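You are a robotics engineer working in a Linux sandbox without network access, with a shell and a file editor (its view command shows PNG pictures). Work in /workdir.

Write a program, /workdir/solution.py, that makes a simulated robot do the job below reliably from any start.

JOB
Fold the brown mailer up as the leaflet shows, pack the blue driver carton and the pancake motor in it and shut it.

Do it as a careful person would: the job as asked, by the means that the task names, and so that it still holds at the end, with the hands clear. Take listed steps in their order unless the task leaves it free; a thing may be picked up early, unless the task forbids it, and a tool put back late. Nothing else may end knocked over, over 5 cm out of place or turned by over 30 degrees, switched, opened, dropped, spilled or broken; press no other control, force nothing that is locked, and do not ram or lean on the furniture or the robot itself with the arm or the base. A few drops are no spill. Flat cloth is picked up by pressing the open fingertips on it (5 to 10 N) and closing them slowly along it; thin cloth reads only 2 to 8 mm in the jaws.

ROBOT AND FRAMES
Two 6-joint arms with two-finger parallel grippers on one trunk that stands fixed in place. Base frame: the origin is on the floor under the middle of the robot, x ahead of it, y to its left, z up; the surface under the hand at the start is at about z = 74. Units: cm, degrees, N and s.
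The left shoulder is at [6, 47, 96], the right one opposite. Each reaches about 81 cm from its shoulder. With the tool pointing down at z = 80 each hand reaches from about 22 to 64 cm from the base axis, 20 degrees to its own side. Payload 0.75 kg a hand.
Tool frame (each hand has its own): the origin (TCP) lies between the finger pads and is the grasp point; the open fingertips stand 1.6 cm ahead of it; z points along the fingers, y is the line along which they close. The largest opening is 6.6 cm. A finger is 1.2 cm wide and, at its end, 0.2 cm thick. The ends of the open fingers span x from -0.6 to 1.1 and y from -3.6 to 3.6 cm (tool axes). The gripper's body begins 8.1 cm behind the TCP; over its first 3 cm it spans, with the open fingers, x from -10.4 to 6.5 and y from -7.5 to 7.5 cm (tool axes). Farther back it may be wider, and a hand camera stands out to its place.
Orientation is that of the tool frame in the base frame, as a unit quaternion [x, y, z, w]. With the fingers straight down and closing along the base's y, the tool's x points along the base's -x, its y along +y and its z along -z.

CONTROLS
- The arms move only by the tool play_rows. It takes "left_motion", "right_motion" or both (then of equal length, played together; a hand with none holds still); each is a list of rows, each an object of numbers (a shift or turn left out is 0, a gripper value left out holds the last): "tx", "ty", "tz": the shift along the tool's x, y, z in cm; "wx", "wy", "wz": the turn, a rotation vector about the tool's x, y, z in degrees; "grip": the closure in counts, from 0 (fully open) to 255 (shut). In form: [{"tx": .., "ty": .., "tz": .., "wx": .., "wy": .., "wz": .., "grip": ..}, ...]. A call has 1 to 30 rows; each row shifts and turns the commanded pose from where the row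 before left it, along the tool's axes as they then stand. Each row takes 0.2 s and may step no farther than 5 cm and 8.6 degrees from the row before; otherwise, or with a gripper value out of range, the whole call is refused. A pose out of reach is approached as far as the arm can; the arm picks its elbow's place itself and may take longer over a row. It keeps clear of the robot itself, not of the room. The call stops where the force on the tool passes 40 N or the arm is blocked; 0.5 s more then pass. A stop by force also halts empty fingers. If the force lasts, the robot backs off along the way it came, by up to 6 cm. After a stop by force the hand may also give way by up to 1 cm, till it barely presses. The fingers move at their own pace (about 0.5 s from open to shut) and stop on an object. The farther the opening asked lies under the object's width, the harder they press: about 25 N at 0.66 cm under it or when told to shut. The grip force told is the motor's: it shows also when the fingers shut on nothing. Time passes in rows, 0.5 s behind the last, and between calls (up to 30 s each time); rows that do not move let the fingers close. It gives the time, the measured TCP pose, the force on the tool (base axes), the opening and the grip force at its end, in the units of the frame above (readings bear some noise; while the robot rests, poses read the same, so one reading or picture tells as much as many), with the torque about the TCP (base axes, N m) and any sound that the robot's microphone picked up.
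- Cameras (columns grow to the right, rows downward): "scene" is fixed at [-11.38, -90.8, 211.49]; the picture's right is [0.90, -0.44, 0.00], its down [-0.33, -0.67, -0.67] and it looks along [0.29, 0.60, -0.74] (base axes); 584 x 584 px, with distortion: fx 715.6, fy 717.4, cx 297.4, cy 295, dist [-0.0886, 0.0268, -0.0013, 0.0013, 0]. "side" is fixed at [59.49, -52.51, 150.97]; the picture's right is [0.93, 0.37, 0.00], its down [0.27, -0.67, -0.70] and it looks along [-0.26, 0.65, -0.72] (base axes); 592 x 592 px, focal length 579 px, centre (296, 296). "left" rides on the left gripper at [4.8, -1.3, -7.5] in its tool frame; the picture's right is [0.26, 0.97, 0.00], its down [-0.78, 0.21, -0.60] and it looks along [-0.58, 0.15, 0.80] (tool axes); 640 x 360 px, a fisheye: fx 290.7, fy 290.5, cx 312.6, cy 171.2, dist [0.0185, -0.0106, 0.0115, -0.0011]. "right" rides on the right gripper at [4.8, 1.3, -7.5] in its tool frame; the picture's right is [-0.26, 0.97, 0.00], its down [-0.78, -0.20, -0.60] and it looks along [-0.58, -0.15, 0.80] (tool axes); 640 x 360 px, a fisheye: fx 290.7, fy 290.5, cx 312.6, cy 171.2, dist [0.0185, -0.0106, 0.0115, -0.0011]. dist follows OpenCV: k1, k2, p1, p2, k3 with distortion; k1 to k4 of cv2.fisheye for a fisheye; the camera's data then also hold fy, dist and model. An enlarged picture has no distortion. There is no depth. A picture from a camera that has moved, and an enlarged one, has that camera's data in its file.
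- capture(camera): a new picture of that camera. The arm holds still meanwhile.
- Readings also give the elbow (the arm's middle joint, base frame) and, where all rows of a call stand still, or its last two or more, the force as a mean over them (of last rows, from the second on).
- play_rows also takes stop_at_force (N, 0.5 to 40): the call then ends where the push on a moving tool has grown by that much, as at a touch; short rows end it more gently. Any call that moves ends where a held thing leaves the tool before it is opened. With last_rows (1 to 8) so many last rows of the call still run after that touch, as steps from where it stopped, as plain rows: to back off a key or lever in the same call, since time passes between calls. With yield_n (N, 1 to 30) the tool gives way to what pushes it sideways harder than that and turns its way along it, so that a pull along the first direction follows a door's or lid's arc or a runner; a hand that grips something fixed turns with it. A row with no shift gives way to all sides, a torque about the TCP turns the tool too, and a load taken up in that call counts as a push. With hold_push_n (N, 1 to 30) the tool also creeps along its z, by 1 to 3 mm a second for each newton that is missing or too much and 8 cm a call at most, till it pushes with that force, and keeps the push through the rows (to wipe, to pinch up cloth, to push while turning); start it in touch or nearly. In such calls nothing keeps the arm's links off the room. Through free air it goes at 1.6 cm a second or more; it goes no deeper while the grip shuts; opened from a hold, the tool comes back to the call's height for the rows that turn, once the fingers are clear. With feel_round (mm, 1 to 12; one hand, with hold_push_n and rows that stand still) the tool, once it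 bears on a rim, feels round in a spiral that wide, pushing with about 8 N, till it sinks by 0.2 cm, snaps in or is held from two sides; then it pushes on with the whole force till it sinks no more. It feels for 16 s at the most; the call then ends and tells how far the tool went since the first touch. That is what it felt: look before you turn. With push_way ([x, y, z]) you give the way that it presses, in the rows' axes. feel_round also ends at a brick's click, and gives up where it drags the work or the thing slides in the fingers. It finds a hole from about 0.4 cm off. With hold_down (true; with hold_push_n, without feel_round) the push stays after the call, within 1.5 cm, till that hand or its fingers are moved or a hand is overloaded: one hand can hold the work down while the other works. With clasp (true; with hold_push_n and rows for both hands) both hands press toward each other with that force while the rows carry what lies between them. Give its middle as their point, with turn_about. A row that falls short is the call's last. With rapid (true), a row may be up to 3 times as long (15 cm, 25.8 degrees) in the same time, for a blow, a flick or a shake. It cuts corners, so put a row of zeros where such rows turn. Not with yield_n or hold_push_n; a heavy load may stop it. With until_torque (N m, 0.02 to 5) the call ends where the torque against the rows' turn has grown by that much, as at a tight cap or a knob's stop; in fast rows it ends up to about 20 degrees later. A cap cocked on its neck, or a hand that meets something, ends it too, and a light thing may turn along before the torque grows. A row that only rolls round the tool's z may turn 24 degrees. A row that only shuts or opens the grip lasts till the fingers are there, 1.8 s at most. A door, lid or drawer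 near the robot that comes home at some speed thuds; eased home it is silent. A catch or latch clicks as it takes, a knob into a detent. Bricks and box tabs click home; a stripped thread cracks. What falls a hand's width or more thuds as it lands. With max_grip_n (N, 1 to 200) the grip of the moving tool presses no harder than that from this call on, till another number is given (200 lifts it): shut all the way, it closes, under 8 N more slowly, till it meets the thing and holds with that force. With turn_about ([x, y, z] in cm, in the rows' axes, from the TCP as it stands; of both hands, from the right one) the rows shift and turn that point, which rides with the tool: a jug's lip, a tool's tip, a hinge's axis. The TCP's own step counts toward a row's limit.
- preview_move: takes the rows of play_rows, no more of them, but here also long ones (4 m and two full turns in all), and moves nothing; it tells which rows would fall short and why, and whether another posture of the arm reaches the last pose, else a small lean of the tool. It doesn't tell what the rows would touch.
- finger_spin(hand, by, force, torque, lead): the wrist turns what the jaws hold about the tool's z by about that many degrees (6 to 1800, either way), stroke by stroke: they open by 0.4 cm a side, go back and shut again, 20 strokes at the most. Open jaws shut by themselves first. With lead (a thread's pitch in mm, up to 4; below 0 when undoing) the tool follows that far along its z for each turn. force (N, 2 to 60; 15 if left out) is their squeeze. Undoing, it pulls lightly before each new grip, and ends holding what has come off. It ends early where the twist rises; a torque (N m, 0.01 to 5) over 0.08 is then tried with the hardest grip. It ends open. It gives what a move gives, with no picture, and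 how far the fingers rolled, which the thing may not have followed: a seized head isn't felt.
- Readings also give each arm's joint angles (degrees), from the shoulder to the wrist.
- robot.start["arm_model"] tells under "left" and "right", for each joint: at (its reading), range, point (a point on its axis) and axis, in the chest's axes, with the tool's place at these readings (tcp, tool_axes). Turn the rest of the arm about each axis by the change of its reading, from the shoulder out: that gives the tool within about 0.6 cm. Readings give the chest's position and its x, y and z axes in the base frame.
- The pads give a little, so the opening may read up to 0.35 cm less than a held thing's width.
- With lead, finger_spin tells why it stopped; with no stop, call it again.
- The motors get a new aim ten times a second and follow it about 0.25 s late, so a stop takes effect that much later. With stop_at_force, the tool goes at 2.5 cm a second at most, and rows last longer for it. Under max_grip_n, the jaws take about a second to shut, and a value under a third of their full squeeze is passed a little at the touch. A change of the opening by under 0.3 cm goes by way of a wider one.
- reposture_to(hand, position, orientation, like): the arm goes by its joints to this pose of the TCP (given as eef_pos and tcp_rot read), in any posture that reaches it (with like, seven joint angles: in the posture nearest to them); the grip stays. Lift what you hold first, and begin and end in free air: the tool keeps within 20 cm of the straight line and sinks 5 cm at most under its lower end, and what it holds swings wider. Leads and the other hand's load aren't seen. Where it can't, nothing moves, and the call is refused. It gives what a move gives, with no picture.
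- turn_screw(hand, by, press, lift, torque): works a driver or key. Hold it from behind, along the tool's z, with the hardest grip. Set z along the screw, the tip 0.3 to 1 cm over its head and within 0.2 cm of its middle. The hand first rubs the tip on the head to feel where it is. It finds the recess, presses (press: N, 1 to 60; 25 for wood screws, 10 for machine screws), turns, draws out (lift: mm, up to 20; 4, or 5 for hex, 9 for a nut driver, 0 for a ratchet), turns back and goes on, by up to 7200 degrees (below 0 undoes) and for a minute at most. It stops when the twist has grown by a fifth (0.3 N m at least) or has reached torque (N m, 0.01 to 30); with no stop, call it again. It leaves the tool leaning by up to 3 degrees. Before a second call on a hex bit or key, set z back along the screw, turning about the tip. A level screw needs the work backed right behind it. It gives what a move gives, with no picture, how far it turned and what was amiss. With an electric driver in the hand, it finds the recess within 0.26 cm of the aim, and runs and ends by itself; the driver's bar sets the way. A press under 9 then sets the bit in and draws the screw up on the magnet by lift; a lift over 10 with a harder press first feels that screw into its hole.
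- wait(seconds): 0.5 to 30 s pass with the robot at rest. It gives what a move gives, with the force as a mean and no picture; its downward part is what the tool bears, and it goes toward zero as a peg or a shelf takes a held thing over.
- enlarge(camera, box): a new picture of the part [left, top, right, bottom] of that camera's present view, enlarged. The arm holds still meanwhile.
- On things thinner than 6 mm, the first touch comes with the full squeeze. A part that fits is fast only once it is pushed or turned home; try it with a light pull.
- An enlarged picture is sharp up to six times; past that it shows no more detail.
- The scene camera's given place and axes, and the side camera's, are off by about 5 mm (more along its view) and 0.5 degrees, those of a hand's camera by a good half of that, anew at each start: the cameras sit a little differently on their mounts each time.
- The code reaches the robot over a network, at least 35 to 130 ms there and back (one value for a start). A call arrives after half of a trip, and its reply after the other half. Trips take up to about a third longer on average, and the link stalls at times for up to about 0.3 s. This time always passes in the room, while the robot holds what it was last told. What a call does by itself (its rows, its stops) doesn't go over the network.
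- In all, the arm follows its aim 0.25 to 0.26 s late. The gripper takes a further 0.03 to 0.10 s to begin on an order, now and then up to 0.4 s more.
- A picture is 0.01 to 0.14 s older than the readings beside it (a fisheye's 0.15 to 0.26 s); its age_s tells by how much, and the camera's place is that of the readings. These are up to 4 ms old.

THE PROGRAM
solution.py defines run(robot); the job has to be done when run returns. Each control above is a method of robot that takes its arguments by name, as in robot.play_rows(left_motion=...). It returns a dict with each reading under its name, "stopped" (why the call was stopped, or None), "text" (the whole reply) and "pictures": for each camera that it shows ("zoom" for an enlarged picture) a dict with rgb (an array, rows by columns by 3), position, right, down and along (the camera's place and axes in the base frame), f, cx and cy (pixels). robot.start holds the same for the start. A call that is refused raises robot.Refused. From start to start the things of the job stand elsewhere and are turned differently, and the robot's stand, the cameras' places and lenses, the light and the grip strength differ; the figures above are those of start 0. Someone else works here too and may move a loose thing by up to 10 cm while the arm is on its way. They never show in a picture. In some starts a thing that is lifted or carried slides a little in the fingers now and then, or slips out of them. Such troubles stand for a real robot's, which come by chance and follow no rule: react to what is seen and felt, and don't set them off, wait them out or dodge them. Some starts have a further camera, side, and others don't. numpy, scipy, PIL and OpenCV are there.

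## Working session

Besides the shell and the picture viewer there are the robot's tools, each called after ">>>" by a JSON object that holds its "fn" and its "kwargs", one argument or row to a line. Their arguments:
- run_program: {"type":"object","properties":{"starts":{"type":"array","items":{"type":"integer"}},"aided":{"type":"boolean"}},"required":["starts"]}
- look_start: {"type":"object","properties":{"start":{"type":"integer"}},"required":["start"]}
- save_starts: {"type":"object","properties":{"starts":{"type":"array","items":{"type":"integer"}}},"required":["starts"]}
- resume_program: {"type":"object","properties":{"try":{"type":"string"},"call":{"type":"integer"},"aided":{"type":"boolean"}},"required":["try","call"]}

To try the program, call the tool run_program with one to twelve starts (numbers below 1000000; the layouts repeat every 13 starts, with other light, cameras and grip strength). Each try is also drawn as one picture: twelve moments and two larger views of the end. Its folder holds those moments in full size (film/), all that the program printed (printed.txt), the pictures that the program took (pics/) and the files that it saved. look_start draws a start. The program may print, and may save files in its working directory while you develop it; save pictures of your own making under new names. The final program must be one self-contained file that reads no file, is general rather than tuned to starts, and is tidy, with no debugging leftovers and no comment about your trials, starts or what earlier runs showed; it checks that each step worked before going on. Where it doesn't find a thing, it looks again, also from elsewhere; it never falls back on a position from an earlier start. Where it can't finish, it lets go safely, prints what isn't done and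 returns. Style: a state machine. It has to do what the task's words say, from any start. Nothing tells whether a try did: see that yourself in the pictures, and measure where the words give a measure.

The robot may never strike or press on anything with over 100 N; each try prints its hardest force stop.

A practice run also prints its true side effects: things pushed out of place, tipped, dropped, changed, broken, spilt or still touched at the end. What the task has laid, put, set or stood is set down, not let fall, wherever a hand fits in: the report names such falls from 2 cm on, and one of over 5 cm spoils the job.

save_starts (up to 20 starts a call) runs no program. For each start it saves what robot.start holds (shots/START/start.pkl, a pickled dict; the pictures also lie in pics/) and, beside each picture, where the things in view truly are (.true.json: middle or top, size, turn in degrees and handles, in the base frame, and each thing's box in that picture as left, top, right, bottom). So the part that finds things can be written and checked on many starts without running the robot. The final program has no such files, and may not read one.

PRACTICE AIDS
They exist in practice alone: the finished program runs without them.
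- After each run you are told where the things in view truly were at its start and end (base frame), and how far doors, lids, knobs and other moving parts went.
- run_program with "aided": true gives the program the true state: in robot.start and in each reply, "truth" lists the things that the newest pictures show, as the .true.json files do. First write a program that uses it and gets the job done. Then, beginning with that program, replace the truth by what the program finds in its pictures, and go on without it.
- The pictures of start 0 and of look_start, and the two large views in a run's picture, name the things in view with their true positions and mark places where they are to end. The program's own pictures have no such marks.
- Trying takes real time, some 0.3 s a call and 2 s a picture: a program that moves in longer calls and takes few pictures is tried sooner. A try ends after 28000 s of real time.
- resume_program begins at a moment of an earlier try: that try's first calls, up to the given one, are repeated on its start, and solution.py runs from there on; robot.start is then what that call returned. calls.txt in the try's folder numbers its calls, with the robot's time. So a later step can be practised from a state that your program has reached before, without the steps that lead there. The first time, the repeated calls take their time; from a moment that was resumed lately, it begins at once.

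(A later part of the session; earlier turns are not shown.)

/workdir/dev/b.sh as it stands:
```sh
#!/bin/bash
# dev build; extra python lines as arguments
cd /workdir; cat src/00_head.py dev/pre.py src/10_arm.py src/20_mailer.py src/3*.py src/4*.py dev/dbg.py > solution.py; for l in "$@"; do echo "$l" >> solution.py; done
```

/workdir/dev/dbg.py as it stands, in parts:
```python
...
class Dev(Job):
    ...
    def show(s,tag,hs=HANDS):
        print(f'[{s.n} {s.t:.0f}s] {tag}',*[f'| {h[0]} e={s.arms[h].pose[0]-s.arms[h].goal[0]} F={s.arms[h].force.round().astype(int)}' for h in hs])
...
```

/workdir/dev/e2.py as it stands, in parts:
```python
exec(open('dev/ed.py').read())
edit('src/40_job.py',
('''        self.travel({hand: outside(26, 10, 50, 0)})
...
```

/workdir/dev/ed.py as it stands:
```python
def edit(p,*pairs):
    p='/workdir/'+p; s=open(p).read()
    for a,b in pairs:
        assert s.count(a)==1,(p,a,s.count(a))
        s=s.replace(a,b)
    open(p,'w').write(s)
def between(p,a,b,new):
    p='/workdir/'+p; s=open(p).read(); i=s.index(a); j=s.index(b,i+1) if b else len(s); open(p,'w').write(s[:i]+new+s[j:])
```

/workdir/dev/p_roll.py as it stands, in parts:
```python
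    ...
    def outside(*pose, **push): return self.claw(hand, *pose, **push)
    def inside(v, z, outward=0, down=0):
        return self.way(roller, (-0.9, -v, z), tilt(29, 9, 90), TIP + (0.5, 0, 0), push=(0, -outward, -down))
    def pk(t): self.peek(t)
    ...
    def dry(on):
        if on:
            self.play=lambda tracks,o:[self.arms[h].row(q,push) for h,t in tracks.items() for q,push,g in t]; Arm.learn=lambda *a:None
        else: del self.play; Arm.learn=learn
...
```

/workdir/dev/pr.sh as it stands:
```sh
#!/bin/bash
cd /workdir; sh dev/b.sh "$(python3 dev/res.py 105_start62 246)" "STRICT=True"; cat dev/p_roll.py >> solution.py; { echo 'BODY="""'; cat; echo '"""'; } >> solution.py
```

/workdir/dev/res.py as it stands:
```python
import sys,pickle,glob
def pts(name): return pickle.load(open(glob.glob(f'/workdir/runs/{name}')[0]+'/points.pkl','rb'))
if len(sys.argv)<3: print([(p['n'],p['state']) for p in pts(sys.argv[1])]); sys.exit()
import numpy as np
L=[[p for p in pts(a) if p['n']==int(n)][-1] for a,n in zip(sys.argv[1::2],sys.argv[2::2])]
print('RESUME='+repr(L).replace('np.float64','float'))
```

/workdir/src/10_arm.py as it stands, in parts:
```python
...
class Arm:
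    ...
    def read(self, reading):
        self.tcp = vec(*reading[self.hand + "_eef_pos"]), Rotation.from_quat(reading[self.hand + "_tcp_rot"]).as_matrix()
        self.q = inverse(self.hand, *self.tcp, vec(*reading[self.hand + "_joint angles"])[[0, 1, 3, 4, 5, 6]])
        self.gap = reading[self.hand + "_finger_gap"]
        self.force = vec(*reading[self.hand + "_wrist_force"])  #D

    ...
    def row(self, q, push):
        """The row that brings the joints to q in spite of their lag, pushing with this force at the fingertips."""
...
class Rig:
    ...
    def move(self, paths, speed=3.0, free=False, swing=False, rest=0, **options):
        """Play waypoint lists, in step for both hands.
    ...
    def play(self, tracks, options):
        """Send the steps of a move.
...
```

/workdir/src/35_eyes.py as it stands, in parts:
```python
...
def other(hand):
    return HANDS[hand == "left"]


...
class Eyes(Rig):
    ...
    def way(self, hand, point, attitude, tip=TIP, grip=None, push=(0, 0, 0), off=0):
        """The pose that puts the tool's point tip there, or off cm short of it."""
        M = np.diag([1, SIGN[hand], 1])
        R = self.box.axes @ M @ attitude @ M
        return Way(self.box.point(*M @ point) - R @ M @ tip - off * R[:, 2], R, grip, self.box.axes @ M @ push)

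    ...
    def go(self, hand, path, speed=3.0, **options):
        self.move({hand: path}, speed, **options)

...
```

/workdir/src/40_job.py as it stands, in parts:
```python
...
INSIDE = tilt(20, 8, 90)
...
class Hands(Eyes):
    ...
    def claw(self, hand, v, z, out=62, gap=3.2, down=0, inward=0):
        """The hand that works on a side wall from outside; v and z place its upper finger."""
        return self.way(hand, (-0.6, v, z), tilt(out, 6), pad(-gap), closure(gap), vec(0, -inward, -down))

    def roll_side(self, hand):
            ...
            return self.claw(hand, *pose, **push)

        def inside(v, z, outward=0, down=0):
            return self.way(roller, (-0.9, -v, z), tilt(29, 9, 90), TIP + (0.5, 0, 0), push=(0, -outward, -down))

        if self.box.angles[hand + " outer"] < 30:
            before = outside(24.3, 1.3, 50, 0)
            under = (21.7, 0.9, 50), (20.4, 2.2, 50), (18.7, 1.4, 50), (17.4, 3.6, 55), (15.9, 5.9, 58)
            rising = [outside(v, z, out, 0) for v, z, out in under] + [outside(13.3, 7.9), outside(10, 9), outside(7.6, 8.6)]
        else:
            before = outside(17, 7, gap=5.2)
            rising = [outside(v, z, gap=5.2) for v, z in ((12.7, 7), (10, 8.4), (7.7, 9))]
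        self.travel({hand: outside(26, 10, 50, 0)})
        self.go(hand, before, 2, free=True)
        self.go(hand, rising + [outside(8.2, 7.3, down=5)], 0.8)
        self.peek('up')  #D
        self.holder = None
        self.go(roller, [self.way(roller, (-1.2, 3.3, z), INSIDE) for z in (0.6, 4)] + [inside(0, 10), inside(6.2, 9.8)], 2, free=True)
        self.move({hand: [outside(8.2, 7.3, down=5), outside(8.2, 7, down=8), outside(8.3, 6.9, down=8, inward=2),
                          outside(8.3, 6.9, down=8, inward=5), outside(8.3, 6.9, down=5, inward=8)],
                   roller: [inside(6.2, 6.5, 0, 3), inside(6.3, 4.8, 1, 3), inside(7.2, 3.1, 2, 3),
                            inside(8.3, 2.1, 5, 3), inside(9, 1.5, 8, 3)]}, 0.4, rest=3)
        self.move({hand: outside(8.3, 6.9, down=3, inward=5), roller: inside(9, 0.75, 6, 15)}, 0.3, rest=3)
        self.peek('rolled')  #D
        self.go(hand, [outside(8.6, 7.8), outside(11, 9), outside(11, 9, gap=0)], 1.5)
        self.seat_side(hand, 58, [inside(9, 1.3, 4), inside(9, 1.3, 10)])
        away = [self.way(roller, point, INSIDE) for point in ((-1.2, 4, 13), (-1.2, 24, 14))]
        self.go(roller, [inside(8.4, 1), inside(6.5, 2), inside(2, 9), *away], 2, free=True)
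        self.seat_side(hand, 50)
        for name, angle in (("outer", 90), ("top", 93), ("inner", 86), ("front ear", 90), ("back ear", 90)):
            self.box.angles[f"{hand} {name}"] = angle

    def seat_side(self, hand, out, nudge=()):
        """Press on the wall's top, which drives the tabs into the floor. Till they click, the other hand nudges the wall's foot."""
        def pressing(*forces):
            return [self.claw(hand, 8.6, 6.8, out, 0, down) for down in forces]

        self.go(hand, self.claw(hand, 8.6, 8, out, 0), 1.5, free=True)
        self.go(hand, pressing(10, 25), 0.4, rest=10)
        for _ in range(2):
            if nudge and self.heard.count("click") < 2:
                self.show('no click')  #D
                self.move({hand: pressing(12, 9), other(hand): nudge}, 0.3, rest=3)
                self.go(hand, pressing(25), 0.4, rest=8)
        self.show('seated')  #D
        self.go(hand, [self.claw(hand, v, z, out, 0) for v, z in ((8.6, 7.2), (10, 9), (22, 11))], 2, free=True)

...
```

>>> {"fn": "resume_program", "kwargs": {
  "try": "105_start62",
  "call": 252,
  "aided": true
}}

```text
start 62: the program ran to its end; ended at 579 s after 9 calls; force stops 0; side effects: spares box is still touched; spares box right inner is still touched; spares box right roll is still touched; picture: runs/110_start62/film.png
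truly, at the start (base frame, cm): brown mailer middle [31.0, 8.4, 74.1], turned -83.0 degrees; blue driver carton middle [25.1, 45.2, 74.9], turned -5.0 degrees; brown mailer inside top [31.4, 8.5, 74.3], turned -83.0 degrees; pancake motor middle [30.9, -25.5, 74.9], turned -61.0 degrees; brown mailer right outer wall middle [32.5, -4.5, 74.1], turned to -0.0 degrees (shut 90.0, open 0.0); brown mailer right front ear middle [23.5, -4.6, 74.1], turned to -0.0 degrees (shut 90.0, open 0.0); brown mailer right wall top middle [32.9, -7.9, 74.1], turned to 0.0 degrees (shut 90.0, open 0.0); brown mailer right inner wall middle [33.3, -11.4, 74.1], turned to 0.0 degrees (shut 90.0, open 0.0); brown mailer left inner wall middle [28.7, 28.2, 74.1], turned to 0.0 degrees (shut 90.0, open 0.0); brown mailer front wall middle [22.0, 7.4, 74.1], turned to 0.0 degrees (shut 90.0, open 0.0); brown mailer right back ear middle [41.3, -2.6, 74.1], turned to 0.0 degrees (shut 90.0, open 0.0); brown mailer left wall top middle [29.1, 24.8, 74.1], turned to 0.0 degrees (shut 90.0, open 0.0); brown mailer left outer wall middle [29.5, 21.3, 74.1], turned to -0.0 degrees (shut 90.0, open 0.0); brown mailer left back ear middle [38.4, 21.5, 74.1], turned to 0.0 degrees (shut 90.0, open 0.0); brown mailer back wall middle [40.0, 9.5, 74.1], turned to -0.0 degrees (shut 90.0, open 0.0); brown mailer left front ear middle [20.7, 19.4, 74.1], turned to -0.0 degrees (shut 90.0, open 0.0)
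truly, at the end (base frame, cm): brown mailer middle [37.3, 0.0, 74.1], turned -90.0 degrees; blue driver carton middle [25.1, 45.2, 74.9], turned -5.0 degrees; brown mailer inside top [37.7, 0.0, 74.3], turned -90.0 degrees; pancake motor middle [46.7, -33.7, 74.9], turned -65.0 degrees; brown mailer right wall top middle [37.3, -9.4, 80.6], turned to 69.0 degrees (shut 90.0, open 0.0); brown mailer right inner wall middle [37.3, -9.0, 77.6], turned to 108.4 degrees (shut 90.0, open 0.0); brown mailer right front ear middle [33.8, -9.4, 77.4], turned to 91.1 degrees (shut 90.0, open 0.0); brown mailer right outer wall middle [37.3, -9.8, 77.3], turned to 90.5 degrees (shut 90.0, open 0.0); brown mailer front wall middle [31.1, 0.0, 77.3], turned to 85.2 degrees (shut 90.0, open 0.0); brown mailer right lid wing middle [43.9, -11.0, 86.2], turned to 1.4 degrees (shut 90.0, open 0.0); brown mailer back wall middle [43.4, 0.0, 77.3], turned to 84.8 degrees (shut 90.0, open 0.0); brown mailer lid middle [43.9, 0.1, 86.2], turned to 3.9 degrees (shut 90.0, open 0.0); brown mailer left front ear middle [33.7, 9.7, 77.4], turned to 85.5 degrees (shut 90.0, open 0.0); brown mailer left back ear middle [40.8, 9.6, 77.4], turned to 87.3 degrees (shut 90.0, open 0.0); brown mailer tuck flap middle [44.0, 0.0, 94.7], turned to 0.5 degrees (shut 90.0, open 0.0); brown mailer left outer wall middle [37.2, 13.0, 74.2], turned to 0.1 degrees (shut 90.0, open 0.0)
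truly, parts that move: brown mailer right outer wall turns from 90 (shut) to 0 (open) degrees: -0 at the start, -0 to 90.5 on the way, 90.5 at the end; brown mailer right front ear turns from 90 (shut) to 0 (open) degrees: -0 at the start, -0 to 91.2 on the way, 91.1 at the end; brown mailer right wall top turns from 90 (shut) to 0 (open) degrees: 0 at the start, 0 to 86.4 on the way, 69 at the end; brown mailer right inner wall turns from 90 (shut) to 0 (open) degrees: 0 at the start, 0 to 108.4 on the way, 108.4 at the end; brown mailer left inner wall turns from 90 (shut) to 0 (open) degrees: 0 at the start, 0 to 0 on the way, 0 at the end; brown mailer front wall turns from 90 (shut) to 0 (open) degrees: 0 at the start, 0 to 85.2 on the way, 85.2 at the end; brown mailer right back ear turns from 90 (shut) to 0 (open) degrees: 0 at the start, 0 to 0 on the way, 0 at the end; brown mailer left wall top turns from 90 (shut) to 0 (open) degrees: 0 at the start, 0 to 0 on the way, 0 at the end
```

```bash
cd /workdir && cut -c1-250 runs/110_start62/out.txt; grep -l 'no click' runs/*/out.txt | tail -20 | tr '\n' ' '
```

```text
--- rolling the right wall 1
astray ['right'] [array([ 0.4 , 15.67, -5.51])]
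astray ['right'] [array([ 0.4 , 15.67, -5.51])]
astray ['right'] [array([ 0.43, 13.97,  3.19])]
astray ['right'] [array([ 0.43, 13.97,  3.19])]
astray ['left'] [array([ 0.58, -2.73, -7.36])]
astray ['left'] [array([ 0.58, -2.73, -7.36])]
[3 572s] rolled [36.49  0.37  1.03] t0 Rt=70 Ro=90 Ri=106 Rfe=90 F=85 B=85 lid=4 Lfe=86 Lbe=87 | l e=[ 0.28 -0.22  0.05] F=[-3 12 16] | r e=[ 0.29 -0.72 -0.66] F=[ 2 -6  1]
[5 573s] off [36.49  0.37  1.03] t0 Ri=107 Rfe=90 Ro=90 Rt=70 F=85 B=85 lid=4 Lfe=86 Lbe=87 | l e=[ 0.14 -0.35  0.04] F=[-1  9 15] | r e=[ 0.03  0.14 -0.07] F=[ 1  0 -8]
[8 579s] pressed [36.49  0.37  1.03] t0 Rt=69 Ri=108 Rfe=91 Ro=90 F=85 B=85 lid=4 Lfe=86 Lbe=87 | l e=[ 0.14 -0.38  0.02] F=[-2  8 16] | r e=[-0.19 -0.12 -0.14] F=[-7 -9 32]
GAVE UP until 578.9 12
runs/098_start12/out.txt runs/099_start16/out.txt runs/099_start17/out.txt runs/105_start62/out.txt 
```

```bash
cd /workdir && for f in runs/098_start12 runs/099_start16 runs/099_start17; do grep -B1 -A3 'no click' $f/out.txt | cut -c1-200; echo; done
bash dev/pr.sh <<'E'
def first30(tracks,o):
    [self.arms[h].row(q,push) for h,t in tracks.items() for q,push,g in t[:30]]
    dry(False); self.play({h:t[30:] for h,t in tracks.items()},o)
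self.play=first30
self.move({hand: [outside(8.2, 7.3, down=5), outside(8.2, 7, down=8), outside(8.3, 6.9, down=8, inward=2),
                  outside(8.3, 6.9, down=8, inward=5), outside(8.3, 6.9, down=5, inward=8)],
           roller: [inside(6.2, 6.5, 0, 3), inside(6.3, 4.8, 1, 3), inside(7.2, 3.1, 2, 3),
                    inside(8.3, 2.1, 5, 3), inside(9, 1.5, 8, 3)]}, 0.4, rest=3)
self.move({hand: outside(8.3, 6.9, down=3, inward=5), roller: inside(9, 0.75, 6, 15)}, 0.3, rest=3)
self.go(hand, [outside(8.6, 7.8), outside(11, 9), outside(11, 9, gap=0)], 1.5)
self.seat_side(hand,58)
pk('pressed')
self.go(hand, outside(12, 3, 58, 0), 2, free=True)
self.move({hand: [outside(v, 3, 58, 0, inward=f) for v, f in ((11, 0), (10, 0), (10, 10), (10, 10))],
           roller: [inside(9, 1.3), inside(9, 1.3), inside(9, 1.3, 10), inside(9, 0.75, 6, 15)]}, 0.3, rest=3)
pk('squeezed')
self.go(hand, [outside(12, 3, 58, 0), outside(12, 9, 58, 0)], 1.5)
self.seat_side(hand, 58)
pk('pressed')
away = [self.way(roller, point, INSIDE) for point in ((-1.2, 4, 13), (-1.2, 24, 14))]
self.go(roller, [inside(8.4, 1), inside(6.5, 2), inside(2, 9), *away], 2, free=True)
pk('away')
E
```

```text
[314 846s] rolled [33.88  3.55 -9.68] t0  | l e=[ 0.95  1.31 -0.71] F=[ 2 11  3] | r e=[ 0.42 -0.02  0.92] F=[ -4 -17  28]
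[317 853s] no click | l e=[-0.35  0.16 -0.38] F=[-4  6 30] | r e=[0.19 0.15 0.78] F=[-1 -9 25]
[319 859s] no click | l e=[-0.2   0.09 -0.36] F=[-4  4 30] | r e=[-0.26  0.27  0.58] F=[ 1 -5 -4]
[321 865s] seated | l e=[-0.17  0.09 -0.37] F=[-1  2 25] | r e=[-0.3   0.37  0.77] F=[ 2 -6 -4]
[325 881s] seated | l e=[-0.1  -0.35 -0.  ] F=[-3  0 25] | r e=[-0.2  -0.1   0.01] F=[ 5  3 -2]
[330 891s 1387r] LOOK26 [ 34.6    1.81 -10.43] d[ -0.42  -0.47 -13.65] err[-0.09 -0.05 -0.75] fit 597/826/2 F=86 B=85 Lo=65 Lt=3(-51) Li=88(+45) Rt=99(+6)

[357 960s] rolled [36.59  5.59 -6.31] t0  | l e=[ 0.15  0.67 -0.6 ] F=[-2 10  1] | r e=[ 0.36 -0.06  0.22] F=[ -3 -11  22]
[360 967s] no click | l e=[-0.2   0.01 -0.19] F=[-3  1 27] | r e=[0.23 0.19 0.2 ] F=[-1 -9 17]
[362 973s] no click | l e=[-0.16  0.07 -0.17] F=[-2  1 27] | r e=[-0.48  0.41  0.41] F=[ 3  0 -4]
[364 979s] seated | l e=[ 0.    0.11 -0.17] F=[-2  2 25] | r e=[-0.64  0.54  0.6 ] F=[ 8 10 -6]
[368 995s] seated | l e=[-0.19 -0.15 -0.06] F=[-2  0 27] | r e=[-0.14  0.08  0.04] F=[ 4  5 -2]
[373 1005s 1885r] LOOK30 [37.42  4.63 -9.08] d[ 1.26 -0.32 -3.4 ] err[0.04 0.05 0.23] fit 450/592/0 F=90 B=85 Lfe=91(+5) Lo=99(+47) Lt=98(+48) Li=122(+61)

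[300 800s] rolled [36.69  0.61 -0.78] t0  | l e=[-0.2   0.35 -0.71] F=[-2  6  1] | r e=[-0.18  0.29  0.  ] F=[-2 -6 18]
[303 807s] no click | l e=[-0.24  0.12 -0.34] F=[ 0  2 26] | r e=[-0.15  0.33 -0.01] F=[-1 -6 17]
[305 812s] no click | l e=[-0.1   0.23 -0.32] F=[ 1  1 25] | r e=[-0.43  0.45 -0.01] F=[ 6 -1 -6]
[307 818s] seated | l e=[-0.05  0.21 -0.31] F=[-2  5 28] | r e=[-0.45  0.42  0.23] F=[ 3 -4 -5]
[311 834s] seated | l e=[-0.22  0.12 -0.36] F=[-2  2 25] | r e=[-0.    0.   -0.02] F=[ 4  3 -2]
[316 844s 1467r] LOOK23 [36.38  0.57  2.67] d[-0.17  0.1   2.02] err[-0.01  0.06  0.45] fit 601/709/0 F=86 B=85 Lo=90 Lt=91(-2) Li=96(+9)
```

>>> {"fn": "resume_program", "kwargs": {
  "try": "105_start62",
  "call": 252,
  "aided": true
}}

```text
start 62: the program ran to its end; ended at 606 s after 17 calls; force stops 0; side effects: none; picture: runs/111_start62/film.png
truly, at the start (base frame, cm): brown mailer middle [31.0, 8.4, 74.1], turned -83.0 degrees; blue driver carton middle [25.1, 45.2, 74.9], turned -5.0 degrees; brown mailer inside top [31.4, 8.5, 74.3], turned -83.0 degrees; pancake motor middle [30.9, -25.5, 74.9], turned -61.0 degrees; brown mailer right outer wall middle [32.5, -4.5, 74.1], turned to -0.0 degrees (shut 90.0, open 0.0); brown mailer right front ear middle [23.5, -4.6, 74.1], turned to -0.0 degrees (shut 90.0, open 0.0); brown mailer right wall top middle [32.9, -7.9, 74.1], turned to 0.0 degrees (shut 90.0, open 0.0); brown mailer right inner wall middle [33.3, -11.4, 74.1], turned to 0.0 degrees (shut 90.0, open 0.0); brown mailer left inner wall middle [28.7, 28.2, 74.1], turned to 0.0 degrees (shut 90.0, open 0.0); brown mailer front wall middle [22.0, 7.4, 74.1], turned to 0.0 degrees (shut 90.0, open 0.0); brown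 mailer right back ear middle [41.3, -2.6, 74.1], turned to 0.0 degrees (shut 90.0, open 0.0); brown mailer left wall top middle [29.1, 24.8, 74.1], turned to 0.0 degrees (shut 90.0, open 0.0); brown mailer left outer wall middle [29.5, 21.3, 74.1], turned to -0.0 degrees (shut 90.0, open 0.0); brown mailer left back ear middle [38.4, 21.5, 74.1], turned to 0.0 degrees (shut 90.0, open 0.0); brown mailer back wall middle [40.0, 9.5, 74.1], turned to -0.0 degrees (shut 90.0, open 0.0); brown mailer left front ear middle [20.7, 19.4, 74.1], turned to -0.0 degrees (shut 90.0, open 0.0)
truly, at the end (base frame, cm): brown mailer middle [37.3, 0.7, 74.1], turned -90.0 degrees; blue driver carton middle [25.1, 45.2, 74.9], turned -5.0 degrees; brown mailer inside top [37.7, 0.7, 74.3], turned -90.0 degrees; pancake motor middle [46.7, -33.7, 74.9], turned -65.0 degrees; brown mailer right lid wing middle [43.8, -10.4, 86.2], turned to 1.4 degrees (shut 90.0, open 0.0); brown mailer right wall top middle [37.3, -8.9, 80.4], turned to 91.6 degrees (shut 90.0, open 0.0); brown mailer right outer wall middle [37.3, -9.2, 77.3], turned to 89.5 degrees (shut 90.0, open 0.0); brown mailer left inner wall middle [37.4, 20.6, 74.2], turned to 0.1 degrees (shut 90.0, open 0.0); brown mailer right front ear middle [33.7, -8.8, 77.4], turned to 89.5 degrees (shut 90.0, open 0.0); brown mailer right inner wall middle [37.3, -8.5, 77.3], turned to 87.7 degrees (shut 90.0, open 0.0); brown mailer left lid wing middle [43.9, 11.7, 86.2], turned to 0.9 degrees (shut 90.0, open 0.0); brown mailer left wall top middle [37.4, 17.2, 74.2], turned to -0.1 degrees (shut 90.0, open 0.0); brown mailer left front ear middle [33.8, 10.4, 77.4], turned to 85.4 degrees (shut 90.0, open 0.0); brown mailer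 left outer wall middle [37.4, 13.7, 74.2], turned to 0.0 degrees (shut 90.0, open 0.0); brown mailer left back ear middle [40.9, 10.3, 77.4], turned to 87.3 degrees (shut 90.0, open 0.0); brown mailer lid middle [43.9, 0.6, 86.2], turned to 3.9 degrees (shut 90.0, open 0.0)
truly, parts that move: brown mailer right outer wall turns from 90 (shut) to 0 (open) degrees: -0 at the start, -0 to 90.5 on the way, 89.5 at the end; brown mailer right front ear turns from 90 (shut) to 0 (open) degrees: -0 at the start, -0 to 90.8 on the way, 89.5 at the end; brown mailer right wall top turns from 90 (shut) to 0 (open) degrees: 0 at the start, 0 to 92.7 on the way, 91.6 at the end; brown mailer right inner wall turns from 90 (shut) to 0 (open) degrees: 0 at the start, 0 to 109.8 on the way, 87.7 at the end; brown mailer left inner wall turns from 90 (shut) to 0 (open) degrees: 0 at the start, 0 to 0.1 on the way, 0.1 at the end; brown mailer front wall turns from 90 (shut) to 0 (open) degrees: 0 at the start, 0 to 85.2 on the way, 85.1 at the end; brown mailer right back ear turns from 90 (shut) to 0 (open) degrees: 0 at the start, 0 to 0 on the way, 0 at the end; brown mailer left wall top turns from 90 (shut) to 0 (open) degrees: 0 at the start, -0.1 to 0 on the way, -0.1 at the end
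```

```bash
cd /workdir && grep -v astray runs/111_start62/out.txt | cut -c1-250
```

```text
--- rolling the right wall 1
[5 579s] seated | l e=[-0.03 -0.48  0.01] F=[-1  8 16] | r e=[-0.29 -0.16 -0.13] F=[ -9 -11  33]
[7 582s] pressed [36.49  0.37  1.03] t0 Rfe=90 Ri=110 Ro=90 Rt=70 F=85 B=85 lid=4 Lfe=86 Lbe=87 | l e=[-0.26 -0.66  0.04] F=[-1  6 15] | r e=[-0.08  0.05 -0.03] F=[ 5  2 -5]
[10 590s] squeezed [36.67  1.07  1.03] t0 Ro=90 Ri=108 Rfe=90 Rt=72 F=85 B=85 lid=4 Lfe=86 Lbe=87 | l e=[0.55 0.07 0.02] F=[-3 14 19] | r e=[-0.    0.06  0.01] F=[ -4 -14   6]
   NOTE 13 heard: click, click
[13 597s] seated | l e=[0.54 0.   0.04] F=[-2  9 17] | r e=[-0.14 -0.15 -0.29] F=[-3 -2 26]
[15 600s] pressed [36.68  0.97  1.03] t0 Ri=88 Ro=90 Rfe=90 Rt=93 F=85 B=85 lid=4 Lfe=85 Lbe=87 | l e=[ 0.54 -0.02  0.05] F=[ 0  9 17] | r e=[ 0.02  0.21 -0.  ] F=[ 6  2 -7]
[17 606s] away [36.57  1.07  1.03] t0 Rt=92 Ro=90 Rfe=90 Ri=88 Lfe=85 Lbe=87 lid=4 | l e=[ 0.04 -0.09 -0.01] F=[ 7 -4 -3] | r e=[-0.03  0.19  0.03] F=[ 4  3 -6]
GAVE UP until 606.1 35
```

```bash
cd /workdir && cp -r src dev/src_104 && python3 - <<'E'
exec(open('/workdir/dev/ed.py').read())
edit('src/40_job.py',
('''            rising = [outside(v, z, out, 0) for v, z, out in under] + [outside(13.3, 7.9), outside(10, 9), outside(7.6, 8.6)]
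''','''            rising = [outside(v, z, out, 0) for v, z, out in under]
            rising += [outside(13.3, 7.9), outside(10, 9), outside(7.6, 8.6), outside(8.2, 7.3, down=5)]
'''),
('''((12.7, 7), (10, 8.4), (7.7, 9))]
''','''((12.7, 7), (10, 8.4), (7.7, 9))] + [outside(8.2, 6.8, down=8)]
'''),
('rising + [outside(8.2, 7.3, down=5)], 0.8)','rising, 0.8)'),
('inside(6.2, 9.8)]','inside(5.3, 9.8)]'),
('{hand: [outside(8.2, 7.3, down=5), outside(8.2, 7, down=8)','{hand: [rising[-1], outside(8.2, 7, down=8)'),
('[inside(6.2, 6.5, 0, 3), inside(6.3, 4.8, 1, 3), inside(7.2, 3.1, 2, 3),','[inside(5.5, 6.8, 0, 3), inside(6.2, 4.9, 1, 3), inside(7.3, 3.3, 2, 3),'),
('''        self.seat_side(hand, 58, [inside(9, 1.3, 4), inside(9, 1.3, 10)])
''','''        self.seat_side(hand, 58)
        for force in (10, 14):
            if self.heard.count("click") < 2:  # the tabs stand short of their slots: squeeze the wall's foot between the hands
                self.show('no click')  #D
                self.go(hand, outside(12, 3, 58, 0), 2, free=True)
                self.move({hand: [outside(10, 3, 58, 0, inward=f) for f in (0, force)],
                           roller: [inside(9, 1.3), inside(9, 1.3, force), inside(9, 0.75, 6, 15)]}, 0.3, rest=3)
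                self.go(hand, [outside(12, z, 58, 0) for z in (3, 9)], 1.5)
                self.seat_side(hand, 58)
'''),
('''    def seat_side(self, hand, out, nudge=()):
        """Press on the wall's top, which drives the tabs into the floor. Till they click, the other hand nudges the wall's foot."""
        def pressing(*forces):
            return [self.claw(hand, 8.6, 6.8, out, 0, down) for down in forces]

        self.go(hand, self.claw(hand, 8.6, 8, out, 0), 1.5, free=True)
        self.go(hand, pressing(10, 25), 0.4, rest=10)
        for _ in range(2):
            if nudge and self.heard.count("click") < 2:
                self.show('no click')  #D
                self.move({hand: pressing(12, 9), other(hand): nudge}, 0.3, rest=3)
                self.go(hand, pressing(25), 0.4, rest=8)
''','''    def seat_side(self, hand, out):
        """Press on the wall's top, which drives the tabs into the floor."""
        self.go(hand, self.claw(hand, 8.6, 8, out, 0), 1.5, free=True)
        self.go(hand, [self.claw(hand, 8.6, 6.8, out, 0, down) for down in (10, 25)], 0.4, rest=10)
'''))
E
bash dev/pr.sh <<'E'
dry(False)
self.go(roller,inside(5.3,9.8))
self.move({hand: [outside(8.2, 7.3, down=5), outside(8.2, 7, down=8), outside(8.3, 6.9, down=8, inward=2)],
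           roller: [inside(5.5, 6.8, 0, 3), inside(6.2, 4.9, 1, 3), inside(7.3, 3.3, 2, 3)]}, 0.4)
pk('step2')
E
```

```text
(no output)
```

>>> {"fn": "resume_program", "kwargs": {
  "try": "105_start62",
  "call": 251,
  "aided": true
}}

```text
start 62: the program ran to its end; ended at 568 s after 4 calls; force stops 0; side effects: spares box right side is still touched; spares box right inner is still touched; picture: runs/112_start62/film.png
truly, at the start (base frame, cm): brown mailer middle [31.0, 8.4, 74.1], turned -83.0 degrees; blue driver carton middle [25.1, 45.2, 74.9], turned -5.0 degrees; brown mailer inside top [31.4, 8.5, 74.3], turned -83.0 degrees; pancake motor middle [30.9, -25.5, 74.9], turned -61.0 degrees; brown mailer right outer wall middle [32.5, -4.5, 74.1], turned to -0.0 degrees (shut 90.0, open 0.0); brown mailer right front ear middle [23.5, -4.6, 74.1], turned to -0.0 degrees (shut 90.0, open 0.0); brown mailer right wall top middle [32.9, -7.9, 74.1], turned to 0.0 degrees (shut 90.0, open 0.0); brown mailer right inner wall middle [33.3, -11.4, 74.1], turned to 0.0 degrees (shut 90.0, open 0.0); brown mailer left inner wall middle [28.7, 28.2, 74.1], turned to 0.0 degrees (shut 90.0, open 0.0); brown mailer front wall middle [22.0, 7.4, 74.1], turned to 0.0 degrees (shut 90.0, open 0.0); brown mailer right back ear middle [41.3, -2.6, 74.1], turned to 0.0 degrees (shut 90.0, open 0.0); brown mailer left wall top middle [29.1, 24.8, 74.1], turned to 0.0 degrees (shut 90.0, open 0.0); brown mailer left outer wall middle [29.5, 21.3, 74.1], turned to -0.0 degrees (shut 90.0, open 0.0); brown mailer left back ear middle [38.4, 21.5, 74.1], turned to 0.0 degrees (shut 90.0, open 0.0); brown mailer back wall middle [40.0, 9.5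, 74.1], turned to -0.0 degrees (shut 90.0, open 0.0); brown mailer left front ear middle [20.7, 19.4, 74.1], turned to -0.0 degrees (shut 90.0, open 0.0)
truly, at the end (base frame, cm): brown mailer middle [36.7, 0.6, 74.4], turned -90.0 degrees; blue driver carton middle [25.1, 45.2, 74.9], turned -5.0 degrees; brown mailer inside top [37.1, 0.6, 74.5], turned -90.0 degrees; pancake motor middle [46.7, -33.7, 74.9], turned -65.0 degrees; brown mailer right wall top middle [36.7, -9.4, 80.7], turned to 36.0 degrees (shut 90.0, open 0.0); brown mailer right outer wall middle [36.7, -9.4, 77.3], turned to 88.5 degrees (shut 90.0, open 0.0); brown mailer right inner wall middle [36.7, -7.6, 78.3], turned to 116.1 degrees (shut 90.0, open 0.0); brown mailer right front ear middle [33.2, -9.1, 77.4], turned to 89.3 degrees (shut 90.0, open 0.0); brown mailer right back ear middle [40.3, -9.0, 77.4], turned to 89.3 degrees (shut 90.0, open 0.0); brown mailer front wall middle [30.5, 0.4, 77.5], turned to 85.2 degrees (shut 90.0, open 0.0); brown mailer back wall middle [42.8, 0.5, 77.5], turned to 85.0 degrees (shut 90.0, open 0.0); brown mailer right lid wing middle [43.2, -10.7, 86.2], turned to 1.5 degrees (shut 90.0, open 0.0); brown mailer lid middle [43.2, 0.3, 86.4], turned to 4.5 degrees (shut 90.0, open 0.0); brown mailer left front ear middle [33.0, 10.1, 77.8], turned to 85.5 degrees (shut 90.0, open 0.0); brown mailer left back ear middle [40.1, 10.1, 77.8], turned to 87.3 degrees (shut 90.0, open 0.0); brown mailer left outer wall middle [36.5, 13.6, 74.7], turned to 0.1 degrees (shut 90.0, open 0.0)
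truly, parts that move: brown mailer right outer wall turns from 90 (shut) to 0 (open) degrees: -0 at the start, -0 to 88.8 on the way, 88.5 at the end; brown mailer right front ear turns from 90 (shut) to 0 (open) degrees: -0 at the start, -0 to 89.4 on the way, 89.3 at the end; brown mailer right wall top turns from 90 (shut) to 0 (open) degrees: 0 at the start, 0 to 36 on the way, 36 at the end; brown mailer right inner wall turns from 90 (shut) to 0 (open) degrees: 0 at the start, 0 to 116.1 on the way, 116.1 at the end; brown mailer left inner wall turns from 90 (shut) to 0 (open) degrees: 0 at the start, 0 to 0 on the way, 0 at the end; brown mailer front wall turns from 90 (shut) to 0 (open) degrees: 0 at the start, 0 to 85.2 on the way, 85.2 at the end; brown mailer right back ear turns from 90 (shut) to 0 (open) degrees: 0 at the start, 0 to 89.4 on the way, 89.3 at the end; brown mailer left wall top turns from 90 (shut) to 0 (open) degrees: 0 at the start, 0 to 0 on the way, 0 at the end
```

```bash
cd /workdir && sh dev/b.sh "$(python3 dev/res.py 105_start62 276)" "UNTIL='packing'"
```

```text
(no output)
```

>>> {"fn": "resume_program", "kwargs": {
  "try": "105_start62",
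  "call": 276,
  "aided": true
}}

```text
start 62: the program ran to its end; ended at 1185 s after 203 calls; force stops 0; side effects: spares box is still touched; picture: runs/113_start62/film.png
truly, at the start (base frame, cm): brown mailer middle [31.0, 8.4, 74.1], turned -83.0 degrees; blue driver carton middle [25.1, 45.2, 74.9], turned -5.0 degrees; brown mailer inside top [31.4, 8.5, 74.3], turned -83.0 degrees; pancake motor middle [30.9, -25.5, 74.9], turned -61.0 degrees; brown mailer right outer wall middle [32.5, -4.5, 74.1], turned to -0.0 degrees (shut 90.0, open 0.0); brown mailer right front ear middle [23.5, -4.6, 74.1], turned to -0.0 degrees (shut 90.0, open 0.0); brown mailer right wall top middle [32.9, -7.9, 74.1], turned to 0.0 degrees (shut 90.0, open 0.0); brown mailer right inner wall middle [33.3, -11.4, 74.1], turned to 0.0 degrees (shut 90.0, open 0.0); brown mailer left inner wall middle [28.7, 28.2, 74.1], turned to 0.0 degrees (shut 90.0, open 0.0); brown mailer front wall middle [22.0, 7.4, 74.1], turned to 0.0 degrees (shut 90.0, open 0.0); brown mailer right back ear middle [41.3, -2.6, 74.1], turned to 0.0 degrees (shut 90.0, open 0.0); brown mailer left wall top middle [29.1, 24.8, 74.1], turned to 0.0 degrees (shut 90.0, open 0.0); brown mailer left outer wall middle [29.5, 21.3, 74.1], turned to -0.0 degrees (shut 90.0, open 0.0); brown mailer left back ear middle [38.4, 21.5, 74.1], turned to 0.0 degrees (shut 90.0, open 0.0); brown mailer back wall middle [40.0, 9.5, 74.1], turned to -0.0 degrees (shut 90.0, open 0.0); brown mailer left front ear middle [20.7, 19.4, 74.1], turned to -0.0 degrees (shut 90.0, open 0.0)
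truly, at the end (base frame, cm): brown mailer middle [37.5, -3.9, 74.1], turned -85.0 degrees; blue driver carton middle [25.1, 45.2, 74.9], turned -5.0 degrees; brown mailer inside top [37.9, -3.9, 74.3], turned -85.0 degrees; pancake motor middle [46.7, -33.7, 74.9], turned -65.0 degrees; brown mailer right inner wall middle [38.4, -13.0, 77.3], turned to 89.2 degrees (shut 90.0, open 0.0); brown mailer right outer wall middle [38.4, -13.8, 77.3], turned to 89.6 degrees (shut 90.0, open 0.0); brown mailer front wall middle [31.7, -4.5, 77.3], turned to 91.2 degrees (shut 90.0, open 0.0); brown mailer right wall top middle [38.4, -13.4, 80.5], turned to 90.1 degrees (shut 90.0, open 0.0); brown mailer right back ear middle [41.9, -13.1, 77.4], turned to 89.5 degrees (shut 90.0, open 0.0); brown mailer back wall middle [43.7, -3.4, 77.3], turned to 85.6 degrees (shut 90.0, open 0.0); brown mailer lid middle [44.0, -3.4, 86.2], turned to 3.3 degrees (shut 90.0, open 0.0); brown mailer left front ear middle [33.4, 5.8, 77.1], turned to 77.4 degrees (shut 90.0, open 0.0); brown mailer right lid wing middle [45.0, -14.4, 86.2], turned to 0.9 degrees (shut 90.0, open 0.0); brown mailer left back ear middle [40.2, 5.9, 77.4], turned to 87.3 degrees (shut 90.0, open 0.0); brown mailer left outer wall middle [36.4, 9.0, 74.5], turned to 6.1 degrees (shut 90.0, open 0.0); brown mailer left lid wing middle [43.0, 7.6, 86.2], turned to 0.6 degrees (shut 90.0, open 0.0)
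truly, parts that move: brown mailer right outer wall turns from 90 (shut) to 0 (open) degrees: -0 at the start, -0 to 90.5 on the way, 89.6 at the end; brown mailer right front ear turns from 90 (shut) to 0 (open) degrees: -0 at the start, -0 to 91 on the way, 89.5 at the end; brown mailer right wall top turns from 90 (shut) to 0 (open) degrees: 0 at the start, 0 to 94.2 on the way, 90.1 at the end; brown mailer right inner wall turns from 90 (shut) to 0 (open) degrees: 0 at the start, 0 to 109.2 on the way, 89.2 at the end; brown mailer left inner wall turns from 90 (shut) to 0 (open) degrees: 0 at the start, 0 to 99.7 on the way, 50.9 at the end; brown mailer front wall turns from 90 (shut) to 0 (open) degrees: 0 at the start, 0 to 91.3 on the way, 91.2 at the end; brown mailer right back ear turns from 90 (shut) to 0 (open) degrees: 0 at the start, 0 to 89.5 on the way, 89.5 at the end; brown mailer left wall top turns from 90 (shut) to 0 (open) degrees: 0 at the start, -0.2 to 104.5 on the way, 26 at the end
```

```bash
cd /workdir && cp dev/final_104.py solution.py; grep -v astray runs/113_start62/out.txt | cut -c1-230 | head -50
```

```text
[4 634s 3r] LOOK1 [37.72 -1.82  3.84] d[-0.   -0.02  0.04] err[-0.   -0.02  0.04] fit 373/416/0 F=86 B=85 Lfe=83(+14) Ri=68(+3)
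--- rolling the right wall 2
[8 645s] up [37.72 -1.8   3.81] t0 Rt=60 Ro=88 Ri=69 Rfe=89 F=86 Lfe=69 Lbe=87 B=85 lid=4 | l e=[-0.01 -0.22  0.16] F=[-2  3 19] | r e=[-0.05 -0.38 -0.42] F=[-3 -4 10]
[12 657s] rolled [37.62 -1.8   2.81] t0 Rt=72 Ro=90 Ri=108 Rfe=90 F=86 B=85 lid=4 Lbe=87 Lfe=69 | l e=[ 0.17 -0.02  0.02] F=[-2 10 19] | r e=[-0.36 -0.12 -0.6 ] F=[-2 -7  3]
   NOTE 15 heard: click, click
[15 664s] seated | l e=[ 0.18 -0.1  -0.  ] F=[-1  7 17] | r e=[-0.13  0.07 -0.33] F=[ 2  1 24]
[19 680s] seated | l e=[-0.1   0.04  0.03] F=[ 4 -3 -2] | r e=[-0.13 -0.06 -0.34] F=[-2 -3 26]
[24 690s 51r] LOOK2 [37.62 -1.83  2.54] d[-0.1  -0.01 -1.3 ] err[ 0.   -0.03 -0.26] fit 666/770/0 F=90 B=85 Lfe=82(+13) Ro=90 Rt=92 Ri=87
[28 705s] pressed [-1.16  3.07  0.46] | r e=[0.02 0.23 0.16] F=[-3 -5 22]
[31 706s 62r] LOOK3 [37.65 -1.71  2.47] d[ 0.03  0.12 -0.08] err[-0.07 -0.01 -0.34] fit 364/418/0 F=89(+3) B=85 Lfe=82(+13)
--- creasing the left flap 1
[34 714s] pressed [ 0.36 23.99  0.  ] | l e=[-0.04  0.09 -0.  ] F=[-2  1  9]
[35 718s] at edge [ 0.28 22.85 -0.01] | l e=[-0.08 -0.15 -0.01] F=[-5 13  5]
[36 721s] started [ 0.47 22.51  2.01] | l e=[ 0.07 -0.01  0.06] F=[-1 13 -4]
[37 726s] top | l e=[ 0.1  -0.29  0.23] F=[-3 10  4]
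[43 738s 102r] LOOK4 [37.75 -1.72  2.19] d[ 0.1  -0.01 -0.28] err[ 0.03  0.08 -0.62] fit 442/518/1 F=89(+3) Lfe=81(+12) Li=24
--- rolling the left wall 1
[48 753s] up [37.82 -1.8   2.81] t0 Li=50 Ri=88 Rfe=90 Lt=75 Ro=90 F=85 Lo=39 Lbe=135 Rt=92 Lfe=134 B=86 | l e=[ 0.69 -0.35  1.87] F=[-2  4 26] | r e=[0.13 0.22 0.15] F=[-2 -3 21]
[52 764s] rolled [37.42 -2.3   3.81] t0 Lfe=85 Li=54 Lbe=88 Lt=104 F=86 B=86 lid=4 Ri=88 Rfe=90 Ro=90 | l e=[-0.75 -0.07 -0.67] F=[-3  2  2] | r e=[-0.35  0.31  0.06] F=[ -2 -10  20]
[55 772s] seated | l e=[-0.23  0.52 -1.04] F=[-2  0 20] | r e=[-0.35  0.37  0.05] F=[-2 -6 17]
[56 775s] no click | l e=[-0.15  0.05 -0.11] F=[ 6 -2 -6] | r e=[-0.36  0.39  0.06] F=[-2 -6 18]
[61 789s] seated | l e=[-0.34  0.39 -1.15] F=[ 1 -1 19] | r e=[-0.03  0.09  0.06] F=[-2 -9 20]
[62 792s] no click | l e=[-0.02  0.01  0.02] F=[ 6 -4 -6] | r e=[-0.06  0.12  0.08] F=[-2 -8 20]
[67 807s] seated | l e=[-0.32  0.47 -1.37] F=[ 1 -1 18] | r e=[ 0.05 -0.01  0.07] F=[ -2 -10  20]
[71 823s] seated | l e=[-0.5   0.8  -1.95] F=[ 0  1 12] | r e=[ 0.04 -0.19  0.15] F=[ 6  2 -2]
[76 833s 201r] LOOK5 [37.21 -3.43  3.08] d[-0.55 -1.72  0.9 ] err[-0.01 -0.04  0.28] fit 706/805/0 F=90 B=86 Lfe=90(+11) Lo=7 Lt=2(-30) Li=80(+29)
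[80 849s] pressed [-1.32  3.24  0.46] | r e=[-0.12  0.05  0.16] F=[-5 -7 23]
[83 850s 212r] LOOK6 [37.38 -3.17  3.01] d[ 0.18  0.26 -0.07] err[-0.03  0.03  0.21] fit 373/433/0 F=87 B=86 Lfe=89(+10)
--- rolling the left wall 2
[88 864s] up [37.42 -3.2   2.81] t0 Lfe=75 Ri=88 Lbe=87 Rfe=90 Li=75 Ro=90 F=91 Rt=91 Lt=63 B=86 | l e=[ 0.17 -0.11  0.43] F=[ 1 -2  9] | r e=[-0.1   0.09  0.16] F=[-2 -3 22]
[92 876s] rolled [37.42 -3.2   2.81] t0 Lfe=77 Lbe=87 Li=76 Lo=2 Lt=64 F=91 B=86 lid=3 Ri=88 Rfe=90 Ro=90 | l e=[ 0.29 -0.25  0.75] F=[ 3  2 10] | r e=[-1.02  0.56  0.06] F=[ -5 -13  21]
[95 883s] seated | l e=[-0.56  0.43 -1.47] F=[ 0  0 16] | r e=[-0.94  0.66  0.09] F=[-5 -9 19]
[96 886s] no click | l e=[-0.06 -0.08 -0.05] F=[ 6 -3 -5] | r e=[-0.95  0.67  0.08] F=[-4 -8 18]
[101 901s] seated | l e=[-0.48  0.58 -1.47] F=[-2  0 18] | r e=[-0.49  0.59  0.08] F=[-1 -5 16]
[102 904s] no click | l e=[-0.12 -0.11  0.02] F=[ 6 -3 -6] | r e=[-0.5   0.6   0.08] F=[-1 -5 17]
[107 919s] seated | l e=[-0.43  0.66 -1.59] F=[ 0  1 17] | r e=[-0.35  0.68  0.06] F=[-1 -6 16]
[111 935s] seated | l e=[-0.45  0.64 -1.73] F=[ 0  0 13] | r e=[-0.01  0.15  0.17] F=[ 5  4 -3]
[116 945s 301r] LOOK7 [37.3  -3.6   3.49] d[-0.09 -0.43  0.47] err[-0.02  0.   -0.32] fit 689/814/0 F=91 B=86 Lfe=91(+12) Lo=7 Lt=2(-29) Li=80(+28)
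[120 960s] pressed [-1.21  3.1   0.47] | r e=[-0.02  0.19  0.16] F=[-2 -4 19]
[123 961s 312r] LOOK8 [37.44 -3.36  3.41] d[ 0.14  0.24 -0.08] err[-0.08  0.04 -0.4 ] fit 367/436/0 F=91 B=86 Lfe=90(+12)
--- rolling the left wall 3
[128 976s] up [37.52 -3.4   3.81] t0 Lfe=78 Ri=88 Lbe=87 Li=75 Rfe=90 Ro=90 F=91 Rt=91 Lo=5 Lt=65 B=86 | l e=[ 0.05 -0.36  0.49] F=[-1  0 15] | r e=[-0.01  0.2   0.15] F=[-1 -1 19]
[132 988s] rolled [37.52 -3.4   3.81] t0 Lfe=79 Lbe=87 Lo=2 Li=75 Lt=64 F=91 B=86 lid=3 Ri=88 Rfe=90 Ro=90 | l e=[ 0.26 -0.39  0.78] F=[ 3  1 10] | r e=[-0.75  0.46  0.07] F=[ -7 -12  22]
[135 995s] seated | l e=[-0.51  0.45 -1.54] F=[-1  1 16] | r e=[-0.75  0.53  0.06] F=[-4 -9 19]
[136 998s] no click | l e=[-0.11  0.01 -0.06] F=[ 6 -4 -5] | r e=[-0.75  0.55  0.06] F=[-4 -7 19]
[141 1012s] seated | l e=[-0.46  0.5  -1.49] F=[-3  3 19] | r e=[-0.67  0.72  0.05] F=[-1 -6 17]
[142 1016s] no click | l e=[ 0.01  0.08 -0.1 ] F=[ 6 -2 -6] | r e=[-0.69  0.73  0.06] F=[-1 -5 17]
[147 1030s] seated | l e=[-0.37  0.71 -1.66] F=[-1  2 16] | r e=[-0.5   0.54  0.05] F=[-1 -6 16]
[151 1046s] seated | l e=[-0.49  0.66 -1.79] F=[ 1  0 14] | r e=[-0.13  0.22  0.12] F=[ 5  3 -2]
[156 1056s 401r] LOOK9 [37.29 -4.    4.21] d[-0.14 -0.65  0.8 ] err[-0.02 -0.   -0.6 ] fit 683/816/0 F=91 B=86 Lfe=90(+13) Lo=5 Lt=32(+2) Li=48(-2)
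```

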